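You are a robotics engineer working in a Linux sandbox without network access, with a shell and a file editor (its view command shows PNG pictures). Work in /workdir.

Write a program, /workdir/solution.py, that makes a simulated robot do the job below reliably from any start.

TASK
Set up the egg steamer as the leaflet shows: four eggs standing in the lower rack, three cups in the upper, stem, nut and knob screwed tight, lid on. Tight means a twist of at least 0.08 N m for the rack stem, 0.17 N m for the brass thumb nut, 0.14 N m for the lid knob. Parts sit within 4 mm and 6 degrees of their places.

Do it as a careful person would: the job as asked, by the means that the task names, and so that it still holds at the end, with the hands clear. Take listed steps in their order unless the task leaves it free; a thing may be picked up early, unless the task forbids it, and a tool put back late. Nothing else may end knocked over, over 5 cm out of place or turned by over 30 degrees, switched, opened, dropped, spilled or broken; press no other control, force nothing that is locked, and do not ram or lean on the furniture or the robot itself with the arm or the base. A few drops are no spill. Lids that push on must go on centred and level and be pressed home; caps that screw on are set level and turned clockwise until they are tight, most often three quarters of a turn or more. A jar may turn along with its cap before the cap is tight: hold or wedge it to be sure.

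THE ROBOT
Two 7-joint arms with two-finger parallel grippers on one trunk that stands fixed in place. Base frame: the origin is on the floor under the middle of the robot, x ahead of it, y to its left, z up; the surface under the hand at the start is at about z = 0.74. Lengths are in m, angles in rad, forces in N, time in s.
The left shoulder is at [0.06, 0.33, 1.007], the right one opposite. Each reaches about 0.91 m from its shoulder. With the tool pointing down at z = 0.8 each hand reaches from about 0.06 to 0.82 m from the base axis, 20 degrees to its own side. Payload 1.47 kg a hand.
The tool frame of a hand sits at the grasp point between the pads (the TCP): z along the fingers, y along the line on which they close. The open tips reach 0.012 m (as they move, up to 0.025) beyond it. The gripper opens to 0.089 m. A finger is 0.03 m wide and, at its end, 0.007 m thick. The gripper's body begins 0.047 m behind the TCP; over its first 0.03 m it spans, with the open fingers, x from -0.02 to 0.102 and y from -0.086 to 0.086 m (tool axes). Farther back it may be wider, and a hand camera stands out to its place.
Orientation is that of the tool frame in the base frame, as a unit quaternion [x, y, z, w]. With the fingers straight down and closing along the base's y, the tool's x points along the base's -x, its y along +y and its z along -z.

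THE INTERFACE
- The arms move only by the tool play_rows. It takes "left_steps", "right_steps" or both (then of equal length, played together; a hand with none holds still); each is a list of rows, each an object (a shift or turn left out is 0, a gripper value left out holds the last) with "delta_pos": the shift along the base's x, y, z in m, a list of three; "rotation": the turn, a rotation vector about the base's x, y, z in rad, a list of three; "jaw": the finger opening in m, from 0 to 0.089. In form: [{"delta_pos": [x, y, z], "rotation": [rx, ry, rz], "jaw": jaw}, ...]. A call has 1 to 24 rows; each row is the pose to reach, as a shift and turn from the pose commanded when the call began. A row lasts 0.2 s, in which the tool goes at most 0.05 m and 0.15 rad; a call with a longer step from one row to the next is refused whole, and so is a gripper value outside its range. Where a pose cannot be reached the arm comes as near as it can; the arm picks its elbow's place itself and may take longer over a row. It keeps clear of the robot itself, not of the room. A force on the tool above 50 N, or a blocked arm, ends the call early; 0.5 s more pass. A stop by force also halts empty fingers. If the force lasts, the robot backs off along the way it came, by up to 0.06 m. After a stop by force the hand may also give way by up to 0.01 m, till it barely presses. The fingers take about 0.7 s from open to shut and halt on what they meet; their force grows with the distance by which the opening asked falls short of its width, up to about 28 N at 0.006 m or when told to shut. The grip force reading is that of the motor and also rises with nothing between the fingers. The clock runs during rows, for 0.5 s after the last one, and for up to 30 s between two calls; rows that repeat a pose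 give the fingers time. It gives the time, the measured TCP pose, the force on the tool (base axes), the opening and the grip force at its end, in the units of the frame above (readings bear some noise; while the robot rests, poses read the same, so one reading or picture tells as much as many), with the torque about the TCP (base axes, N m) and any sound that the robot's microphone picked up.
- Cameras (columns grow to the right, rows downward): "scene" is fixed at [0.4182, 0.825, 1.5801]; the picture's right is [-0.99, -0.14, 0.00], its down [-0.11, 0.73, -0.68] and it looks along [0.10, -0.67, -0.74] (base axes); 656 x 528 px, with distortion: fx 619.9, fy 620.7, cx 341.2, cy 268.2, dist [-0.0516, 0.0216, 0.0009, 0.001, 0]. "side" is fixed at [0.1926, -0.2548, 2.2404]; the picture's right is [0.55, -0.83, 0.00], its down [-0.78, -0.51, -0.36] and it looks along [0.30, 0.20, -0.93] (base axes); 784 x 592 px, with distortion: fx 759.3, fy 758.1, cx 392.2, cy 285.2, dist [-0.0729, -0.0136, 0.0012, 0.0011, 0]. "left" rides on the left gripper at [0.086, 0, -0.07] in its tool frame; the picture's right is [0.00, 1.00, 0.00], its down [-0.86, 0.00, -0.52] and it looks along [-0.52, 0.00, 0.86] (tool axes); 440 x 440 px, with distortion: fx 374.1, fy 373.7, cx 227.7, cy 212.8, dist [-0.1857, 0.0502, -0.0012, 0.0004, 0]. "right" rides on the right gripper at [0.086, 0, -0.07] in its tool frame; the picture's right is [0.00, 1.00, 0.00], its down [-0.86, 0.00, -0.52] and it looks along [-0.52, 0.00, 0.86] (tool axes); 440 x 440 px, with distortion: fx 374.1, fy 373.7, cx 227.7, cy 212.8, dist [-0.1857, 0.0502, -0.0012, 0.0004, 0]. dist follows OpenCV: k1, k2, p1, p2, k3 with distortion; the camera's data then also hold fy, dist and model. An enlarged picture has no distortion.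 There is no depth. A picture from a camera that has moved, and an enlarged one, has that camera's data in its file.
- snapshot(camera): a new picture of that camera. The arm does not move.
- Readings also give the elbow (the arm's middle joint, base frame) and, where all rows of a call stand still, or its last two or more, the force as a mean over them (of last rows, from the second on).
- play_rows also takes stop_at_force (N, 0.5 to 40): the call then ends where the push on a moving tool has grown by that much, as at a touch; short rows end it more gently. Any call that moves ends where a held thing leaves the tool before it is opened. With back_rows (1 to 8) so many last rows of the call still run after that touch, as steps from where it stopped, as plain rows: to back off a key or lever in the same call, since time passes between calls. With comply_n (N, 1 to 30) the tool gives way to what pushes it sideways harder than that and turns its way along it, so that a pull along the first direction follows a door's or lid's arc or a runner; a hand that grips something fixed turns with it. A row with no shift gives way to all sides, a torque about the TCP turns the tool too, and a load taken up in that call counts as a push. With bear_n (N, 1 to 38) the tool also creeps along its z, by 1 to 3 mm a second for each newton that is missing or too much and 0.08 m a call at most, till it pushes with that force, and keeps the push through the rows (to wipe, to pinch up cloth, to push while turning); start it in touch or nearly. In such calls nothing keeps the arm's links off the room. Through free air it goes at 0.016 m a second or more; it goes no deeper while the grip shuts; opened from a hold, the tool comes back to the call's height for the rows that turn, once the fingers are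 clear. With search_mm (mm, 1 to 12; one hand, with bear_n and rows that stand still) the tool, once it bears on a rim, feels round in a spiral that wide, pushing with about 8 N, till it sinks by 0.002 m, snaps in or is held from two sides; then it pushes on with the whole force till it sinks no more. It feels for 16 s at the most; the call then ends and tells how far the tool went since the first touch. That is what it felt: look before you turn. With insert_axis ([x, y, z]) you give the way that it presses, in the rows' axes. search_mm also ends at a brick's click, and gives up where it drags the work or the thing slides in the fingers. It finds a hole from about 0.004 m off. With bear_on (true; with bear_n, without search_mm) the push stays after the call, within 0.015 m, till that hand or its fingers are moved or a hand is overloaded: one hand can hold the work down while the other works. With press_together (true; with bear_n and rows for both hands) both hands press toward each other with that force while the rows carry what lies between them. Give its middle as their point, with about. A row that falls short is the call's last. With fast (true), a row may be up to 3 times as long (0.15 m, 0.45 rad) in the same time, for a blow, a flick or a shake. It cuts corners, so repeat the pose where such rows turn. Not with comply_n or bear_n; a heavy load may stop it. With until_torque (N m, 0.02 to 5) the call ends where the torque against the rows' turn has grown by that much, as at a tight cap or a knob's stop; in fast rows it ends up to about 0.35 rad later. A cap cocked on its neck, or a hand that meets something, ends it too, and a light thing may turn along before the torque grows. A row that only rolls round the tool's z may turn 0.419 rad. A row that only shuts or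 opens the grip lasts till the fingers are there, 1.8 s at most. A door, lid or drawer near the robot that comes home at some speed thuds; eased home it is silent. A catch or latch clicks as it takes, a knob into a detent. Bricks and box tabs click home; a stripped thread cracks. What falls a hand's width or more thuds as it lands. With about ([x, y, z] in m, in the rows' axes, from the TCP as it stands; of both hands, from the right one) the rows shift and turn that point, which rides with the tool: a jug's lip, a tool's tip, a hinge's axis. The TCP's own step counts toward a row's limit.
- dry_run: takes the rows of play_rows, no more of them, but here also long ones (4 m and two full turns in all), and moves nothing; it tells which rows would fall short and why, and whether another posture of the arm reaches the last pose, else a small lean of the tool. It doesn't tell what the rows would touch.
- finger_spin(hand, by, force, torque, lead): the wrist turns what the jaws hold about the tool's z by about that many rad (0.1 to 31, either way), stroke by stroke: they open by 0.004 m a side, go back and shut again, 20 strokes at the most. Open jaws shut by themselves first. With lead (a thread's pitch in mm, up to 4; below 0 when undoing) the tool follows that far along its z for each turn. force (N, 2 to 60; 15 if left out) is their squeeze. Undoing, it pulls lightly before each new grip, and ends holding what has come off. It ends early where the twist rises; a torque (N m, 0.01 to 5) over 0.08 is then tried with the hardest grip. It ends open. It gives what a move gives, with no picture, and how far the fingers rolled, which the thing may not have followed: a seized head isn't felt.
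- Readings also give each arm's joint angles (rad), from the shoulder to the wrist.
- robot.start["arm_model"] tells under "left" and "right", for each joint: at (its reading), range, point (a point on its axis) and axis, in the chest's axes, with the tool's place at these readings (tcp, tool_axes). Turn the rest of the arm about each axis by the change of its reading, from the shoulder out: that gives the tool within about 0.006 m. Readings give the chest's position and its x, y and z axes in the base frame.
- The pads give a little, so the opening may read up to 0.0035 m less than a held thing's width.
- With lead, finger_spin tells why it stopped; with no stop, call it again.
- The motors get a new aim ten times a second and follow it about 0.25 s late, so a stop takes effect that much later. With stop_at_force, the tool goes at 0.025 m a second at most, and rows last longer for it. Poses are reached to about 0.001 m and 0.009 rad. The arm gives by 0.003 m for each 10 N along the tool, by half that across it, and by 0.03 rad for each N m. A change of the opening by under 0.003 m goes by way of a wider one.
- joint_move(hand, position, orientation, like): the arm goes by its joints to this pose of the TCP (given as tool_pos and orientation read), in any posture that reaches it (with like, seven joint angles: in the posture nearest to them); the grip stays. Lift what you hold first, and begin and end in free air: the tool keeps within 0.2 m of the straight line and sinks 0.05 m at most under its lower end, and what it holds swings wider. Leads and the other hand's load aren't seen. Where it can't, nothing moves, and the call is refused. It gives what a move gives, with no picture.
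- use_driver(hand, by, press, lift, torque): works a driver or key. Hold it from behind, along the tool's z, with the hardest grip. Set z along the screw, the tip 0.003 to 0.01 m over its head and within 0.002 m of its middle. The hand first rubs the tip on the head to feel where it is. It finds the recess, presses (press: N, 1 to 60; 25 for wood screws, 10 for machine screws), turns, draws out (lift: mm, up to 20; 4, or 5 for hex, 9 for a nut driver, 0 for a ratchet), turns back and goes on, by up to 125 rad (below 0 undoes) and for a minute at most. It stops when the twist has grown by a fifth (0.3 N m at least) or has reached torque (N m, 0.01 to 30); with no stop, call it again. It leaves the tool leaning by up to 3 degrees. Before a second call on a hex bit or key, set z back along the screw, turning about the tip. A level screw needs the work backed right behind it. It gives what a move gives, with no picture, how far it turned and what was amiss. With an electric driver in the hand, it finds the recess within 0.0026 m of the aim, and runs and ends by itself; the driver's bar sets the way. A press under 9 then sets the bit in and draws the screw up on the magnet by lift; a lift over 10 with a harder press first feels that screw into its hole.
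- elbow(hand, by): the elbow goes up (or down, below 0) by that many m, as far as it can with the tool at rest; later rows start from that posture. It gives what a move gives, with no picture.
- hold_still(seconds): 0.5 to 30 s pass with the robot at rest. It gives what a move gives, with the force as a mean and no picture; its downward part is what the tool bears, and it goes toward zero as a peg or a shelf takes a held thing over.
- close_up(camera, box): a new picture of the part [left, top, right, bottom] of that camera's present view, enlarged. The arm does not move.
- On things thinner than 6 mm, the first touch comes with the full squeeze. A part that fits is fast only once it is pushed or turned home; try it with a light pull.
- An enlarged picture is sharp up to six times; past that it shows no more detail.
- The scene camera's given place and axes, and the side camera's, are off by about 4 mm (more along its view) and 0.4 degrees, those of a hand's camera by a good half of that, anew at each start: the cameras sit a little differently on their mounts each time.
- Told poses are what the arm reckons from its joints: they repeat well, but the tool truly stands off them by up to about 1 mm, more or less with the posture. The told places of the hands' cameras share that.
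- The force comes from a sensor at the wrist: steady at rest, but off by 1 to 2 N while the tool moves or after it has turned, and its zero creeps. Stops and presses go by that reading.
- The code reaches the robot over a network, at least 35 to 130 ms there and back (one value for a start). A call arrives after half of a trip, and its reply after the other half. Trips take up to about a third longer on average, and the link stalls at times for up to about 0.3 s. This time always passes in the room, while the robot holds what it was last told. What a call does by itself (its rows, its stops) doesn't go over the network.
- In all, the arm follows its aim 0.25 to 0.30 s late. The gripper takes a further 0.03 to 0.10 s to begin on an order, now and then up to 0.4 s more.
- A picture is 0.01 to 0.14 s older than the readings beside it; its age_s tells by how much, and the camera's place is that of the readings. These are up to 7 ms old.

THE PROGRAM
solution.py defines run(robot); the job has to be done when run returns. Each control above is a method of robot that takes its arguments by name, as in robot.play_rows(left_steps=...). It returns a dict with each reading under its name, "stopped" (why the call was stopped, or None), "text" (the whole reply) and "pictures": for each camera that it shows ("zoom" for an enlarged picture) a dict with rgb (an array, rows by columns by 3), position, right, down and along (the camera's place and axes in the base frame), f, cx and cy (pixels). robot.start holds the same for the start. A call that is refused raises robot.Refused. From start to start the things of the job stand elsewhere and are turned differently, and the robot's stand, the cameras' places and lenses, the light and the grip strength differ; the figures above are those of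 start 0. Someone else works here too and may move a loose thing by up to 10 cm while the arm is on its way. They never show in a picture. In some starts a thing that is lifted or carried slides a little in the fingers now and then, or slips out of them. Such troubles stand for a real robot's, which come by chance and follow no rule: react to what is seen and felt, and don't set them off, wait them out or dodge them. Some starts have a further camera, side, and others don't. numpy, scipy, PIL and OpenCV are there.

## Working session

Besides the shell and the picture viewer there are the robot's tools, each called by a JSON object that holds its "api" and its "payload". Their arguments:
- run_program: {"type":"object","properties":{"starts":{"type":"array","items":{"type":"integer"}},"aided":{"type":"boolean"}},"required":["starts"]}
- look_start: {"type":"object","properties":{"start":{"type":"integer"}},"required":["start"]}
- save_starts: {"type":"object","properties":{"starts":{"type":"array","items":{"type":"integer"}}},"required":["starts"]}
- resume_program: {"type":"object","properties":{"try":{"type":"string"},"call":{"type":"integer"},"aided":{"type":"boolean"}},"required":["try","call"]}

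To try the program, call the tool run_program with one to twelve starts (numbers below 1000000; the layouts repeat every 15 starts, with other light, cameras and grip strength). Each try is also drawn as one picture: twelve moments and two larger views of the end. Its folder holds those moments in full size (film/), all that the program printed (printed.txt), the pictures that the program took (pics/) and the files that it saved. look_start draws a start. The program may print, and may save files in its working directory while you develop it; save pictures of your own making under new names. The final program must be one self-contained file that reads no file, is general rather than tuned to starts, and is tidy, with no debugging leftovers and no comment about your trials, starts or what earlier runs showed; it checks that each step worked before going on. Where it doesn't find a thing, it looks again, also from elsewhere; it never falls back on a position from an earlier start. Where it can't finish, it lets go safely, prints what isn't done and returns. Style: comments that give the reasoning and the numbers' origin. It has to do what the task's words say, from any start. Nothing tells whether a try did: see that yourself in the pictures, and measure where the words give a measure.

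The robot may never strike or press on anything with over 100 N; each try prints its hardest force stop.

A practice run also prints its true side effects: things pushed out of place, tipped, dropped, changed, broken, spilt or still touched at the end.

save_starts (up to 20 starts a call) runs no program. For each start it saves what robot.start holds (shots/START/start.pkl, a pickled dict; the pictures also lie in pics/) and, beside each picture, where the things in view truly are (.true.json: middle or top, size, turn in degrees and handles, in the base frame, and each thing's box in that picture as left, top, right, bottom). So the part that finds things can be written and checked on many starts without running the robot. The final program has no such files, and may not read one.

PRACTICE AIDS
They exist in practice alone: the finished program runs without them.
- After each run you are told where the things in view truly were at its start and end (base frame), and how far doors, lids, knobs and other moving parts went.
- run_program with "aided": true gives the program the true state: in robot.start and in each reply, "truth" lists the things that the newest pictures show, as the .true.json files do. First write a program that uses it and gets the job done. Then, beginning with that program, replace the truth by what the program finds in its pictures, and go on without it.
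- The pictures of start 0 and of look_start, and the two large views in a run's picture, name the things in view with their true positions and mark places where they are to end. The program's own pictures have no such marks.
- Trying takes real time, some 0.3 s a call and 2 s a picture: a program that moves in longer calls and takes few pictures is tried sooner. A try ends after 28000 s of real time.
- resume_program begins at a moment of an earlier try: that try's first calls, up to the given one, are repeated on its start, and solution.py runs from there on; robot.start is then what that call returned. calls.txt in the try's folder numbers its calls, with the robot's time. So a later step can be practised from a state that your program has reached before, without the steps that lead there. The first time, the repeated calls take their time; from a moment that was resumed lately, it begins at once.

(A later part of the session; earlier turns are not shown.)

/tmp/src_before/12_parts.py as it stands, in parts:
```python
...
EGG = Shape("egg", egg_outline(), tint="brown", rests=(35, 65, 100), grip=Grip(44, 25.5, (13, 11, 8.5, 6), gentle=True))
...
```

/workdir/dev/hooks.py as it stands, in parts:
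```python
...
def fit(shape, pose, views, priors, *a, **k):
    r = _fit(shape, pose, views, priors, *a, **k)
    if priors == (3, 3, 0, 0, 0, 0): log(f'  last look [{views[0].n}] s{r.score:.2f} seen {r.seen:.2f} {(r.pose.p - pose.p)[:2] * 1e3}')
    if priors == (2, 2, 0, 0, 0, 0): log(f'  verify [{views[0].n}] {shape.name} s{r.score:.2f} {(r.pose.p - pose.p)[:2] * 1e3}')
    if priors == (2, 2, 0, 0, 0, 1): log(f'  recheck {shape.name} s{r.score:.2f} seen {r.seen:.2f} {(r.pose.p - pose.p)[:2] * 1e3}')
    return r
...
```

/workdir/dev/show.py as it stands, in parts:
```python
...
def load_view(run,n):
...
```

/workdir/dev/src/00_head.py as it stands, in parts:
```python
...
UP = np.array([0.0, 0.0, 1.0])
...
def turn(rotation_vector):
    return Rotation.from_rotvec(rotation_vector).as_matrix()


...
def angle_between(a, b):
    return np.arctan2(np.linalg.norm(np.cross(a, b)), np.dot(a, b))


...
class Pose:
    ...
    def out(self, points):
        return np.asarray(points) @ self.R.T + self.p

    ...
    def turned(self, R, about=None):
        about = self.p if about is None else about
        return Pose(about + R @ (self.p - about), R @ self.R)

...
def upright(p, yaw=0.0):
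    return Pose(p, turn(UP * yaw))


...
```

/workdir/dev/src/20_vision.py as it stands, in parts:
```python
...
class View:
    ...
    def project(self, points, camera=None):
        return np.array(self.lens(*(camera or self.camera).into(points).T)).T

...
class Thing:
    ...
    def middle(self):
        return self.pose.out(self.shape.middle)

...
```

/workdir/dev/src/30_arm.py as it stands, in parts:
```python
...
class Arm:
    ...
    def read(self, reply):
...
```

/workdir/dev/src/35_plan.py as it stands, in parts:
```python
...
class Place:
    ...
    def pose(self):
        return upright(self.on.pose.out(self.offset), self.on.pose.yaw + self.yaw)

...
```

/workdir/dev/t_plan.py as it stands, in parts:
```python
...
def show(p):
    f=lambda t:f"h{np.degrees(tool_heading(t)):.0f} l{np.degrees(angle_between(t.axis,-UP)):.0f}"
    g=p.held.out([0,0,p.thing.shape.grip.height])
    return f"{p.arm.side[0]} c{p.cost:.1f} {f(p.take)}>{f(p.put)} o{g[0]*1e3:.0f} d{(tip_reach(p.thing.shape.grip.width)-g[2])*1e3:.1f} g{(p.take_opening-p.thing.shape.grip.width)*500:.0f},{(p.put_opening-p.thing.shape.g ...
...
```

View /tmp/m.png

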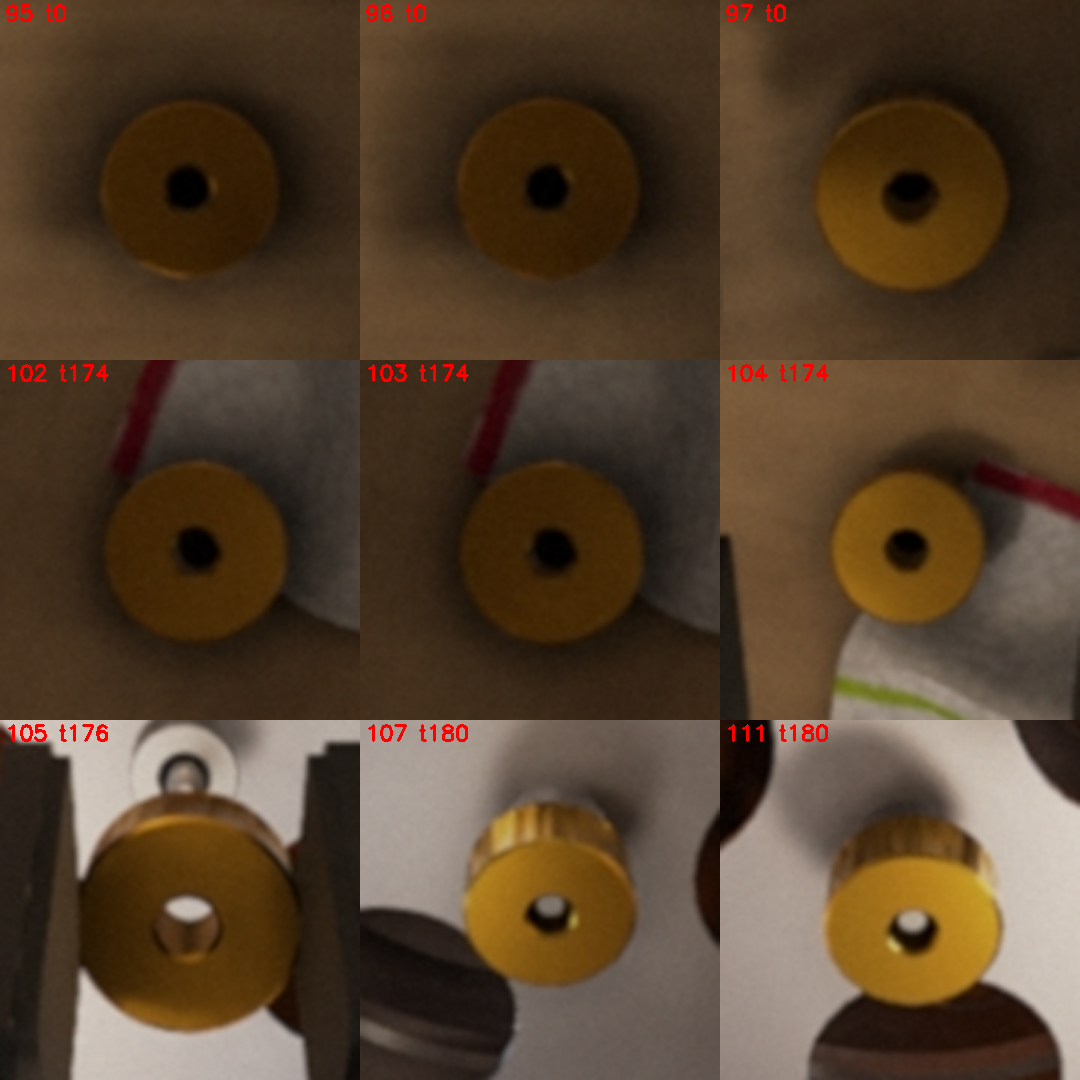

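```bash
cd /workdir; grep -n "STEP 3 " -A75 runs/029_start46/dev.log | grep -v "settle" | cut -c1-170 | awk '/STEP 5/{exit}1'; echo ----; grep "STEP" runs/029_start46/dev.log | tr '\n' ' ' | cut -c1-700; echo; echo ---- ; grep -n "doesn't go down" -B32 -A12 runs/029_start51/dev.log | grep -v settle | cut -c1-170
```

```text
18:[45 86s] STEP 3 bring stem
19-[48 96s]   examine [18] stem s0.63 at [ 774.8 -454.8  782.5] tilt 0.0/0 ERR [-0.2  0.2  0.5]
20-[48 96s]   plan r c1.5 h-15 l7 > h30 l7 off-0 d14.0 gaps10,10 to [652.1 -71.2 785.7]
22-[52 100s]   last look [19] s0.63 seen 1.00 [0.1 0.1]
23-[55 106s] SETBACK the stem has slipped
24-[55 106s]   set_down w5.2
25-[57 112s]   lower -> 38.8 xy [0.7 0.3] F [ 0.3 -0.6  1. ]
26-[61 116s]   examine [20] stem s0.64 at [ 774.6 -454.1  782.5] tilt 0.0/0 ERR [-0.4 -0.1  0.5]
27-[61 116s]   plan r c1.5 h-15 l7 > h30 l7 off-0 d14.0 gaps10,10 to [652.1 -71.2 785.7]
28-[63 118s]   last look [21] s0.63 seen 1.00 [0.1 0. ]
29-[66 124s]   took w14.4 f21 off[ 0.   0.2 69.9]
30-[68 127s]   hold [22] moved [-0.1 -0.  -0.1] turned [ 0.  -0.5  0. ] at [651.8 -70.8 872.8] tilt 0.5/1 ERR [-0.2  0.2  0.8]
31-[68 127s]   recheck egg rack s0.58 seen 0.81 [-1.1  0.6]
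32-[68 127s]   on egg rack at [651.1 -70.6 770.7] tilt 0.4/0 ERR [0.1 0.4 0.7] dyaw -0.2
33-[70 133s]   lower -> 2.5 xy [ 0.5 -0.4] F [ 0.1 -0.3  1.5]
34-[74 137s]   examine [23] stem s0.64 at [651.7 -70.7 827.2] tilt 0.3/0 ERR [-0.3  0.3  0.2]
35-[74 137s]   sits 0.17 off [ 0.7 -0.1  3. ] yaw 0.0 at [651.7 -70.7 827.2] tilt 0.3/0 ERR [-0.3  0.3  0.2]
36-[74 137s] STEP 4 screw stem
37-[109 230s]   stroke 5 right roll -1.46
38-[127 252s]   tighten 7N -> 0.18 2 6 4 10 17 16 17 17 18 21 17 18 19 16 15 16 3 3
39-[130 255s]   examine [24] egg rack s0.66 at [651.5 -69.9 769.9] tilt 0.0/0 ERR [-0.5  0.1 -0.1] dyaw 0.2
40-[130 255s]   recheck pot s0.64 seen 1.00 [-1.   0.5]
41-[130 255s]   sits 0.78 off [ 1.7 -0.1 -0.8] yaw -4.7 at [651.5 -69.9 769.9] tilt 0.1/0 ERR [-0.5  0.1 -0.1] dyaw 0.2
42-[130 255s]   straighten
43-[135 266s]   lower -> 0.2 xy [-0.6  0.3] F [-0.1  0.4  0.4]
44-[139 270s]   examine [25] egg rack s0.64 at [649.8 -68.8 769.9] tilt 0.1/0 ERR [-0.2  0.2 -0.1] dyaw -0.3
45-[139 270s]   recheck pot s0.61 seen 1.00 [0.2 0.2]
46-[139 270s]   sits 0.21 off [-0.2  0.8  0. ] yaw -0.4 at [649.8 -68.8 769.9] tilt 0.1/0 ERR [-0.2  0.2 -0.1] dyaw -0.3
----
[0 0s] STEP 1 survey  [26 49s] STEP 2 bring egg rack [45 86s] STEP 3 bring stem [74 137s] STEP 4 screw stem [139 270s] STEP 5 bring egg [158 307s] STEP 6 bring egg [179 353s] STEP 7 bring egg [200 406s] STEP 8 bring egg [224 454s] STEP 9 bring ring [241 480s] STEP 10 bring cup rack [260 516s] STEP 11 bring nut [280 554s] STEP 12 screw nut [629 1081s] STEP 13 bring cup [644 1106s] STEP 14 bring cup [661 1138s] STEP 15 bring cup [692 1198s] STEP 16 bring lid [709 1223s] STEP 17 bring knob [750 1294s] STEP 18 screw knob 

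----
66-[183 358s]   examine [41, 42] egg s0.64 at [372.2  95.5 773. ] tilt 6.9/179 ERR [ 0.2 -0.5  7. ]
67-[183 358s]   found egg s0.50 at [708.  290.6 771.8] tilt 0.0/9 ERR [ 0.  -4.4 -0.2]
68-[187 368s]   examine [43, 44] egg s0.84 at [707.9 295.  771.9] tilt 9.0/9 ERR [-0.1 -0.  -0.1]
69-[187 368s]   plan l c3.0 h-83 l2 > h-145 l7 off5 d13.0 gaps10,10 to [ 595.9 -104.5  749.7]
70-[189 370s]   last look [45] s0.80 seen 1.00 [-0.2 -0.1]
71-[192 377s]   took w43.6 f17 off[ 0.1 -0.1 70.4]
72-[194 381s]   hold [46] moved [ 0.2 -0.   0.2] turned [-0.  -0.5  0. ] at [ 595.9 -104.2  848.9] tilt 0.8/0 ERR [-0.1 -0.2  0.9]
73-[194 381s]   recheck egg rack s0.60 seen 0.31 [1.3 0.4]
74-[194 381s]   on egg rack at [633.6 -68.3 769.8] tilt 0.1/0 ERR [ 0.6  0.7 -0.2] dyaw -0.5
75-[196 386s]   lower -> 1.4 xy [-0.3 -0. ] F [ 0.1 -0.5  0.7]
77-[203 398s]   examine [47, 48] egg s0.60 at [ 596.5 -104.5  778.8] tilt 1.2/1 ERR [-0.5  0.5  0.8]
78-[203 398s]   sits 0.21 off [-0.7 -0.5  1. ] yaw -0.0 at [ 596.5 -104.5  778.8] tilt 1.2/1 ERR [-0.5  0.5  0.8]
79-[203 398s] STEP 8 bring egg
80-[209 415s]   examine [49, 50] egg s0.67 at [372.   95.8 771.1] tilt 5.4/180 ERR [ 0.  -0.2  5.1]
81-[209 415s]   plan r c2.1 h-38 l2 > h-52 l7 off-0 d13.0 gaps10,10 to [ 669.3 -104.6  749.6]
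82-[212 424s]   last look [51] s0.46 seen 1.00 [-0.7  0.6]
83-[215 430s]   took w41.9 f16 off[-0.4 -0.7 70.2]
84-[217 433s]   hold [52] moved [-3.4 -0.2  3.4] turned [-0.  -9.3  0. ] at [ 667.3 -100.7  846.2] tilt 9.1/175 ERR [-0.7  2.3  1.2]
85-[217 433s]   recheck egg rack s0.54 seen 0.31 [-0.9  0.2]
86-[217 433s]   on egg rack at [632.6 -68.1 769.8] tilt 0.1/0 ERR [-0.4  0.9 -0.2] dyaw -0.5
87-[219 439s]   lower -> -0.0 xy [-0.3  0.9] F [-0.6  0.7  0.6]
88-[226 451s]   examine [53, 54] egg s0.52 at [ 668.3 -103.   778.9] tilt 6.3/168 ERR [0.3 1.  4.9]
89-[226 451s]   sits 1.05 off [-0.1  1.4  1.3] yaw -0.0 at [ 668.3 -103.   778.9] tilt 6.3/168 ERR [0.3 1.  4.9]
90-[232 467s]   examine [55, 56] egg s0.54 at [ 668.3 -103.   778.7] tilt 6.5/168 ERR [0.3 1.  4.7]
91-[232 467s]   plan r c2.4 h-57 l1 > h-43 l7 off0 d8.5 gaps10,10 to [ 668.3 -104.4  749.6]
92-[236 477s]   last look [57] s0.48 seen 1.00 [-0.1 -0.1]
93-[239 484s]   took w42.8 f16 off[-0.  -0.3 69.6]
94-[242 487s]   hold [58] moved [ 4.9 -0.1 -2. ] turned [ -0.4 -20.6  -0. ] at [ 672.1 -107.7  884.5] tilt 20.4/175 ERR [ 3.1 -2.7  5.5]
95-[242 487s]   recheck egg rack s0.52 seen 0.33 [-0.3 -0. ]
96-[242 487s]   on egg rack at [632.3 -68.1 769.8] tilt 0.1/0 ERR [-0.7  0.9 -0.2] dyaw -0.4
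97-[244 494s]   lower -> 6.5 xy [-0.3 -0.2] F [ 0.4 -0.5 -0.4]
98:[244 494s] SETBACK the egg doesn't go down
99-[244 494s]   set_down w42.8
100-[247 498s]   hold [59] moved [ 0.6 -0.2  0.6] turned [-0.1 -0.1 -0. ] at [ 440.2 -100.7  805.2] tilt 0.2/154 ERR [ 2.2 -0.7  7.2]
101-[249 502s]   lower -> 6.0 xy [-0.1  0.3] F [0.  0.2 1.2]
102-[253 508s]   examine [60] egg rack s0.62 at [633.2 -68.1 770.5] tilt 0.2/0 ERR [0.2 0.9 0.5] dyaw -0.4
103-[257 515s]   examine ('NOT THERE', 62) egg s0.00 at [439.9 -99.8 768.1] tilt 0.2
104-[257 515s] SETBACK the egg isn't where it was
105-[261 523s]   suspects [64] [411.6 -88.9] t100 s0.47/2.0;
106-[265 533s]   examine [65, 66] egg s0.49 at [411.8 -88.7 762.3] tilt 103.4/100 ERR [-0.2  0.3  1.3]
107-[265 533s]   found egg s0.49 at [411.8 -88.7 762.3] tilt 103.4/100 ERR [-0.2  0.3  1.3]
108-[267 547s]   examine [67] egg rack s0.62 at [633.1 -68.3 770.6] tilt 0.2/0 ERR [0.1 0.7 0.6] dyaw -0.2
109-[271 554s]   examine [68, 69] egg s0.48 at [411.5 -88.6 761.8] tilt 101.2/100 ERR [-0.5  0.4  0.8]
110-[271 554s]   plan r c13.4 h-32 l34 > h-18 l53 off-5 d11.0 gaps10,10 to [595.2 157.5 747. ]
```

```bash
cd /workdir; grep -n "STEP 11 " -A90 runs/029_start46/dev.log | grep -v "settle" | cut -c1-190 | awk '/STEP 13/{exit}1'; for s in 37 38 39 40 43 45 47 48 49 50; do echo "== $s: $(grep -E "tighten|straighten" runs/029_start$s/dev.log | sed -E 's/^\[[^]]*\] +//; s/tighten ([0-9]+N) -> ([-0-9.]+).*/\1:\2/' | tr '\n' ' ')"; done
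```

```text
123:[260 516s] STEP 11 bring nut
124-[263 528s]   examine [61] nut s0.63 at [ 850.8 -345.1  746.5] tilt 0.0/0 ERR [-0.2 -0.1  0.5]
125-[263 528s]   plan r c5.4 h0 l22 > h16 l22 off-5 d3.5 gaps10,10 to [651.  -69.2 853.6]
126-[266 532s]   last look [62] s0.58 seen 1.00 [0.3 0.2]
128-[270 540s]   took w25.6 f21 off[-0.7  0.4 69. ]
129-[272 543s]   hold [63] moved [0.1 0.7 0.1] turned [0.1 0.3 0.1] at [651.1 -69.7 906.8] tilt 0.3/1 ERR [-0.9 -0.7 -0.2]
130-[272 543s]   recheck cup rack s0.65 seen 0.67 [-1.2  0.3]
131-[272 543s]   on cup rack at [649.8 -68.9 845.6] tilt 0.4/0 ERR [-0.2  0.1  0.6] dyaw -0.4
132-[274 547s]   lower -> 8.6 xy [ 0.3 -0.4] F [-0.2 -0.3  0.9]
133-[276 550s]   lower -> 5.5 xy [ 0.3 -0.3] F [ 0.2 -0.1  0.9]
134-[280 554s]   examine [64] nut s0.68 at [650.  -69.  866.6] tilt 0.2/0 ERR [0.  0.  0.6]
135-[280 554s]   sits 0.07 off [ 0.3 -0.1  6.5] yaw 0.0 at [650.  -69.  866.6] tilt 0.2/0 ERR [0.  0.  0.6]
136-[280 554s] STEP 12 screw nut
138-[351 737s]   stroke 10 right roll -1.42
139-[366 755s]   tighten 10N -> 0.09 2 2 3 11 12 11 13 11 9 9 7 3 10 3 4
140-[371 763s]   stroke 11 right roll 1.58
141-[385 777s]   tighten 13N -> 0.15 2 3 8 15 17 18 14 14 14 13 12 10 3 3
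143-[391 786s]   stroke 12 right roll 1.88
144-[403 800s]   tighten 8N -> 0.17 2 3 6 20 18 19 18 16 15 13 3 3
145-[408 807s]   stroke 13 right roll 1.88
146-[420 821s]   tighten 15N -> 0.11 3 3 10 14 11 6 11 12 6 3 3 3
147-[425 829s]   stroke 14 right roll 1.61
148-[439 844s]   tighten 10N -> 0.15 3 2 8 16 17 18 16 13 10 11 10 8 3 3
150-[445 853s]   stroke 15 right roll 1.56
151-[458 868s]   tighten 13N -> 0.13 2 3 9 14 16 15 16 13 12 10 11 3 3
152-[463 875s]   stroke 16 right roll 1.87
153-[476 890s]   tighten 8N -> 0.12 3 2 4 15 16 15 13 13 11 10 6 3 4
154-[481 897s]   stroke 17 right roll 1.60
155-[493 911s]   tighten 15N -> 0.11 2 3 10 14 14 5 13 10 4 5 3 3
156-[498 918s]   stroke 18 right roll 1.86
157-[510 931s]   tighten 10N -> 0.14 3 1 4 17 14 11 11 11 3 7 3 3
158-[515 938s]   stroke 19 right roll 1.58
159-[529 955s]   tighten 13N -> 0.15 2 3 8 17 17 18 16 15 12 12 11 9 3 3
160-[534 963s]   stroke 20 right roll 1.54
161-[548 977s]   tighten 8N -> 0.16 2 2 7 15 18 19 19 18 18 14 14 12 5 3
162-[553 984s]   stroke 21 right roll 1.88
163-[565 998s]   tighten 15N -> 0.14 2 2 10 17 17 17 15 12 5 6 2 3
164-[570 1005s]   stroke 22 right roll 1.87
165-[582 1019s]   tighten 10N -> 0.14 2 1 6 16 16 12 14 12 8 10 3 2
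166-[587 1026s]   stroke 23 right roll 1.58
167-[600 1041s]   tighten 13N -> 0.13 3 3 8 15 17 15 16 12 12 11 9 3 4
168-[605 1049s]   stroke 24 right roll 1.56
169-[617 1062s]   tighten 8N -> 0.19 3 5 9 22 17 18 19 14 14 13 2 3
170-[620 1066s]   examine [65] cup rack s0.74 at [652.5 -66.6 845.6] tilt 0.4/0 ERR [-0.5  0.4  0.6] dyaw 0.5
171-[620 1066s]   recheck ring s0.72 seen 0.50 [0. 0.]
172-[620 1066s]   sits 3.25 off [ 3.2  3.3 -1.3] yaw 19.5 at [652.4 -66.7 844.4] tilt 0.4/0 ERR [-0.6  0.3 -0.6] dyaw 0.5
173-[620 1066s]   straighten
174-[625 1076s]   lower -> 0.3 xy [0.4 0.3] F [0.6 0.3 1.4]
175-[629 1081s]   examine [66] cup rack s0.79 at [650.6 -68.6 844.4] tilt 0.4/0 ERR [-0.4  0.4 -0.6] dyaw 0.1
176-[629 1081s]   recheck ring s0.66 seen 0.55 [1.  1.6]
177-[629 1081s]   sits 0.13 off [ 0.5 -0.2  0.3] yaw 0.2 at [650.6 -68.7 844.7] tilt 0.2/0 ERR [-0.4  0.3 -0.3] dyaw 0.1
== 37: 7N:0.21 straighten 10N:0.20 13N:0.25 12N:0.25 
== 38: 7N:0.18 straighten 10N:0.21 13N:0.25 straighten 12N:0.24 
== 39: 7N:0.17 straighten 10N:0.26 straighten 
== 40: 7N:0.15 straighten 10N:0.28 12N:0.26 straighten 
== 43: 7N:0.18 straighten 10N:0.23 12N:0.25 
== 45: 7N:0.15 straighten 10N:0.29 12N:0.24 straighten 
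== 47: 7N:0.15 straighten 10N:0.27 12N:0.25 
== 48: 7N:0.14 straighten 10N:0.23 12N:0.26 
== 49: 7N:0.11 10N:0.11 5N:0.15 straighten 10N:0.25 12N:0.25 
== 50: 7N:0.19 straighten 10N:0.30 straighten 12N:0.25 
```

```bash
cd /workdir; cat > /tmp/e1.py <<'E'
import sys
exec(open('/workdir/dev/show.py').read().split("if __name__")[0])
def over(shape,pose): return pose.turned(turn(pose.R[:,0]*np.pi),pose.out(shape.middle))
def test(run,ns):
    V=[load_view(run,n) for n in ns]
    T=[t for t in V[-1].d['truth'] if 'egg' in t['name'] and 'hen' in t['name']]
    t=min(T,key=lambda t:np.abs(V[-1].project(np.array(t['centre']))-220).sum())
    c=np.array(t['centre']); others=[x for x in V[-1].things if np.linalg.norm(x.middle-c)>0.02]
    mine=[x for x in V[-1].things if x.shape is EGG and np.linalg.norm(x.middle-c)<=0.02]
    p=mine[0].pose if mine else upright(c-EGG.middle)
    a=fit(EGG,p,V,(3,3,3,10,10,10),others); a=fit(EGG,a.pose,V,(3,3,3,10,10,10),others)
    b=fit(EGG,over(EGG,a.pose),V,(3,3,3,10,10,10),others); b=fit(EGG,b.pose,V,(3,3,3,10,10,10),others)
    print(run[-2:],ns,'true',t['tilt'],round(c[2]*1e3),'| as is',f'{a.score:.2f} t{np.degrees(a.pose.tilt):.0f} z{a.middle[2]*1e3:.1f}','| over',f'{b.score:.2f} t{np.degrees(b.pose.tilt):.0f} z{b.middle[2]*1e3:.1f}', f'd{b.score-a.score:+.2f}',[round(np.degrees(angle_between(v.camera.axis,-UP))) for v in V])
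import re
for run in sys.argv[1:]:
    for l in open(f'/workdir/runs/{run}/dev.log'):
        m=re.search(r'examine \[(\d+), (\d+)\] egg s',l)
        if m: test(run,[int(m[1]),int(m[2])])
E
python3 /tmp/e1.py 029_start51 029_start38 029_start40 029_start49
```

```text
51 [25, 26] true 0 768 | as is 0.55 t3 z768.5 | over 0.49 t173 z765.3 d-0.05 [31, 31]
51 [29, 30] true 2 778 | as is 0.59 t4 z778.5 | over 0.52 t172 z775.2 d-0.07 [31, 31]
51 [31, 32] true 0 775 | as is 0.82 t1 z775.2 | over 0.69 t173 z771.9 d-0.13 [31, 31]
51 [35, 36] true 3 778 | as is 0.63 t3 z779.1 | over 0.52 t174 z776.1 d-0.11 [31, 31]
51 [41, 42] true 179 766 | as is 0.64 t7 z773.0 | over 0.68 t179 z769.3 d+0.04 [31, 31]
51 [43, 44] true 9 772 | as is 0.85 t9 z771.9 | over 0.68 t167 z769.0 d-0.17 [31, 31]
51 [47, 48] true 1 778 | as is 0.61 t1 z778.8 | over 0.56 t178 z774.9 d-0.04 [31, 16]
51 [49, 50] true 180 766 | as is 0.66 t5 z771.1 | over 0.70 t179 z767.5 d+0.04 [31, 31]
51 [53, 54] true 168 774 | as is 0.53 t6 z778.8 | over 0.65 t170 z775.8 d+0.11 [31, 31]
51 [55, 56] true 168 774 | as is 0.53 t7 z778.7 | over 0.65 t170 z775.6 d+0.12 [31, 31]
51 [65, 66] true 100 761 | as is 0.49 t103 z762.4 | over 0.28 t71 z762.3 d-0.21 [31, 31]
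51 [68, 69] true 100 761 | as is 0.48 t101 z761.8 | over 0.25 t85 z762.9 d-0.23 [31, 31]
51 [72, 73] true 17 774 | as is 0.66 t17 z773.6 | over 0.62 t156 z770.7 d-0.04 [16, 14]
51 [76, 77] true 12 778 | as is 0.64 t12 z779.1 | over 0.46 t164 z776.7 d-0.18 [31, 31]
51 [78, 79] true 12 778 | as is 0.67 t12 z778.4 | over 0.54 t166 z775.1 d-0.12 [31, 31]
51 [82, 83] true 1 778 | as is 0.66 t2 z779.2 | over 0.56 t174 z775.8 d-0.10 [31, 31]
38 [24, 25] true 0 768 | as is 0.75 t0 z768.1 | over 0.61 t175 z764.8 d-0.14 [31, 31]
38 [28, 29] true 1 778 | as is 0.89 t1 z778.2 | over 0.80 t173 z774.6 d-0.09 [31, 14]
38 [30, 31] true 0 775 | as is 0.80 t1 z774.7 | over 0.65 t174 z771.5 d-0.15 [32, 31]
38 [34, 35] true 0 778 | as is 0.76 t1 z778.1 | over 0.65 t178 z774.6 d-0.11 [31, 31]
38 [36, 37] true 0 768 | as is 0.72 t1 z768.2 | over 0.59 t176 z764.8 d-0.12 [32, 31]
38 [40, 41] true 0 778 | as is 0.85 t0 z777.8 | over 0.69 t176 z774.1 d-0.16 [31, 31]
38 [46, 47] true 100 761 | as is 0.59 t101 z761.4 | over 0.32 t72 z762.3 d-0.27 [31, 31]
38 [48, 49] true 100 761 | as is 0.73 t100 z762.1 | over 0.36 t81 z762.3 d-0.38 [31, 32]
38 [52, 53] true 8 774 | as is 0.62 t8 z774.5 | over 0.55 t172 z770.9 d-0.07 [31, 31]
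38 [56, 57] true 2 778 | as is 0.88 t2 z778.1 | over 0.85 t175 z773.7 d-0.03 [16, 14]
40 [24, 25] true 0 768 | as is 0.71 t1 z768.1 | over 0.58 t174 z764.9 d-0.13 [31, 31]
40 [28, 29] true 2 778 | as is 0.89 t2 z778.1 | over 0.88 t177 z773.6 d-0.01 [16, 14]
40 [30, 31] true 0 775 | as is 0.83 t1 z774.8 | over 0.71 t174 z771.4 d-0.12 [31, 31]
40 [34, 35] true 0 778 | as is 0.77 t2 z779.1 | over 0.66 t180 z775.5 d-0.11 [31, 31]
40 [36, 37] true 9 772 | as is 0.80 t9 z772.1 | over 0.63 t170 z768.7 d-0.17 [31, 31]
40 [40, 41] true 3 778 | as is 0.84 t3 z779.0 | over 0.68 t172 z775.9 d-0.16 [31, 31]
40 [42, 43] true 0 768 | as is 0.65 t3 z768.8 | over 0.53 t172 z765.8 d-0.12 [31, 31]
40 [46, 47] true 1 778 | as is 0.81 t1 z779.0 | over 0.68 t174 z775.6 d-0.14 [16, 31]
49 [24, 25] true 0 775 | as is 0.77 t0 z775.8 | over 0.64 t176 z772.5 d-0.13 [31, 31]
49 [28, 29] true 0 778 | as is 0.91 t0 z777.4 | over 0.89 t179 z772.6 d-0.02 [16, 14]
49 [30, 31] true 0 768 | as is 0.68 t2 z769.1 | over 0.61 t176 z765.6 d-0.07 [31, 31]
49 [34, 35] true 1 778 | as is 0.73 t1 z779.1 | over 0.62 t177 z775.7 d-0.10 [31, 32]
49 [36, 37] true 0 768 | as is 0.66 t1 z768.8 | over 0.59 t177 z765.3 d-0.08 [31, 31]
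49 [40, 41] true 1 778 | as is 0.77 t1 z779.4 | over 0.71 t178 z775.4 d-0.05 [31, 16]
49 [42, 43] true 32 770 | as is 0.76 t32 z771.0 | over 0.48 t148 z769.2 d-0.28 [31, 31]
49 [46, 47] true 1 775 | as is 0.77 t1 z775.3 | over 0.65 t173 z772.1 d-0.11 [31, 31]
49 [50, 51] true 0 778 | as is 0.80 t0 z778.4 | over 0.65 t179 z774.9 d-0.15 [31, 31]
```

```bash
cd /workdir; for d in runs/02[02469]_start*; do f=$(grep -A14 "STEP 11 " $d/dev.log | grep -o "took w[0-9.]* f[0-9]*" | head -1); t=$(awk '/STEP 12 /{p=1} /STEP 13 /{p=0} p' $d/dev.log | grep -E "tighten|sits" | head -7| sed -E 's/^\[[^]]*\] +//; s/tighten ([0-9]+N) -> ([-0-9.]+).*/\1:\2/; s/sits.* yaw ([-0-9.]+) at.*/yaw\1/' | tr '\n' ' '); [ -n "$t" ] && echo "${d#runs/} $f | $t"; done | sort -k4 | cut -c1-150; awk '/STEP 18 /{p=1} p' runs/029_start46/dev.log | grep tighten
```

```text
029_start46 took w25.6 f21 | 10N:0.09 13N:0.15 8N:0.17 15N:0.11 10N:0.15 13N:0.13 8N:0.12 
026_start18 took w26.0 f21 | 10N:0.23 yaw-1.9 yaw0.6 
029_start45 took w25.8 f21 | 10N:0.29 yaw-0.7 
020_start18 took w26.0 f21 | 7N:0.13 10N:0.17 13N:0.24 yaw-2.6 
029_start39 took w25.0 f24 | 10N:0.26 yaw-2.9 yaw-0.0 
024_start29 took w24.8 f24 | 10N:0.28 yaw1.6 yaw-0.2 
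024_start25 took w24.8 f25 | 10N:0.21 13N:0.23 yaw-3.2 yaw0.1 
022_start26 took w25.7 f25 | 10N:0.25 yaw-0.2 yaw-0.3 
029_start49 took w26.1 f25 | 10N:0.25 yaw0.6 
020_start16 took w25.7 f25 | 7N:0.03 7N:0.02 7N:0.04 7N:0.04 7N:0.26 yaw-10.3 yaw-1.9 
022_start27 took w24.7 f26 | 10N:0.10 13N:0.18 8N:0.25 yaw6.4 yaw0.2 
026_start27 took w24.7 f26 | 10N:0.28 yaw-3.9 yaw0.6 
024_start36 took w25.7 f26 | 10N:0.28 yaw1.6 
029_start37 took w25.8 f27 | 10N:0.20 13N:0.25 yaw-1.4 
024_start32 took w26.0 f27 | 10N:0.26 yaw-0.0 
020_start20 took w24.7 f27 | 7N:0.25 yaw-6.3 yaw0.0 
029_start38 took w25.7 f28 | 10N:0.21 13N:0.25 yaw-3.4 yaw-0.0 
022_start28 took w25.9 f28 | 10N:0.22 13N:0.26 yaw-5.7 yaw0.3 
029_start43 took w26.0 f28 | 10N:0.23 yaw-0.3 
029_start48 took w24.8 f28 | 10N:0.23 yaw0.9 
022_start24 took w25.7 f28 | 10N:0.23 yaw2.3 
026_start22 took w26.0 f28 | 10N:0.25 yaw-5.1 yaw0.3 
024_start44 took w24.8 f28 | 10N:0.25 yaw0.7 
022_start30 took w26.0 f28 | 10N:0.25 yaw2.5 
024_start23 took w25.6 f28 | 10N:0.26 yaw1.3 
024_start34 took w26.1 f28 | 10N:0.27 yaw-1.4 
024_start35 took w24.8 f28 | 10N:0.27 yaw-2.9 yaw-1.3 
026_start24 took w25.7 f28 | 10N:0.27 yaw-4.1 yaw2.4 
029_start47 took w26.0 f28 | 10N:0.27 yaw0.9 
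029_start40 took w24.8 f28 | 10N:0.28 yaw-0.6 
024_start33 took w24.8 f28 | 10N:0.29 yaw-9.4 yaw-1.3 
029_start50 took w24.8 f28 | 10N:0.30 yaw-3.3 yaw0.3 
020_start21 took w25.7 f28 | 7N:0.25 yaw-1.5 yaw0.5 yaw-0.4 
020_start0 took w26.0 f28 | 7N:0.28 yaw-11.4 yaw-0.7 
020_start19 took w26.0 f28 | 7N:0.29 yaw-16.1 yaw0.2 
026_start20 took w24.7 f29 | 10N:0.18 13N:0.27 yaw-3.9 yaw0.5 
[801 1409s]   tighten 12N -> 0.24 3 2 4 20 22 25 27 27 24 24 21 24 22 3 3
```

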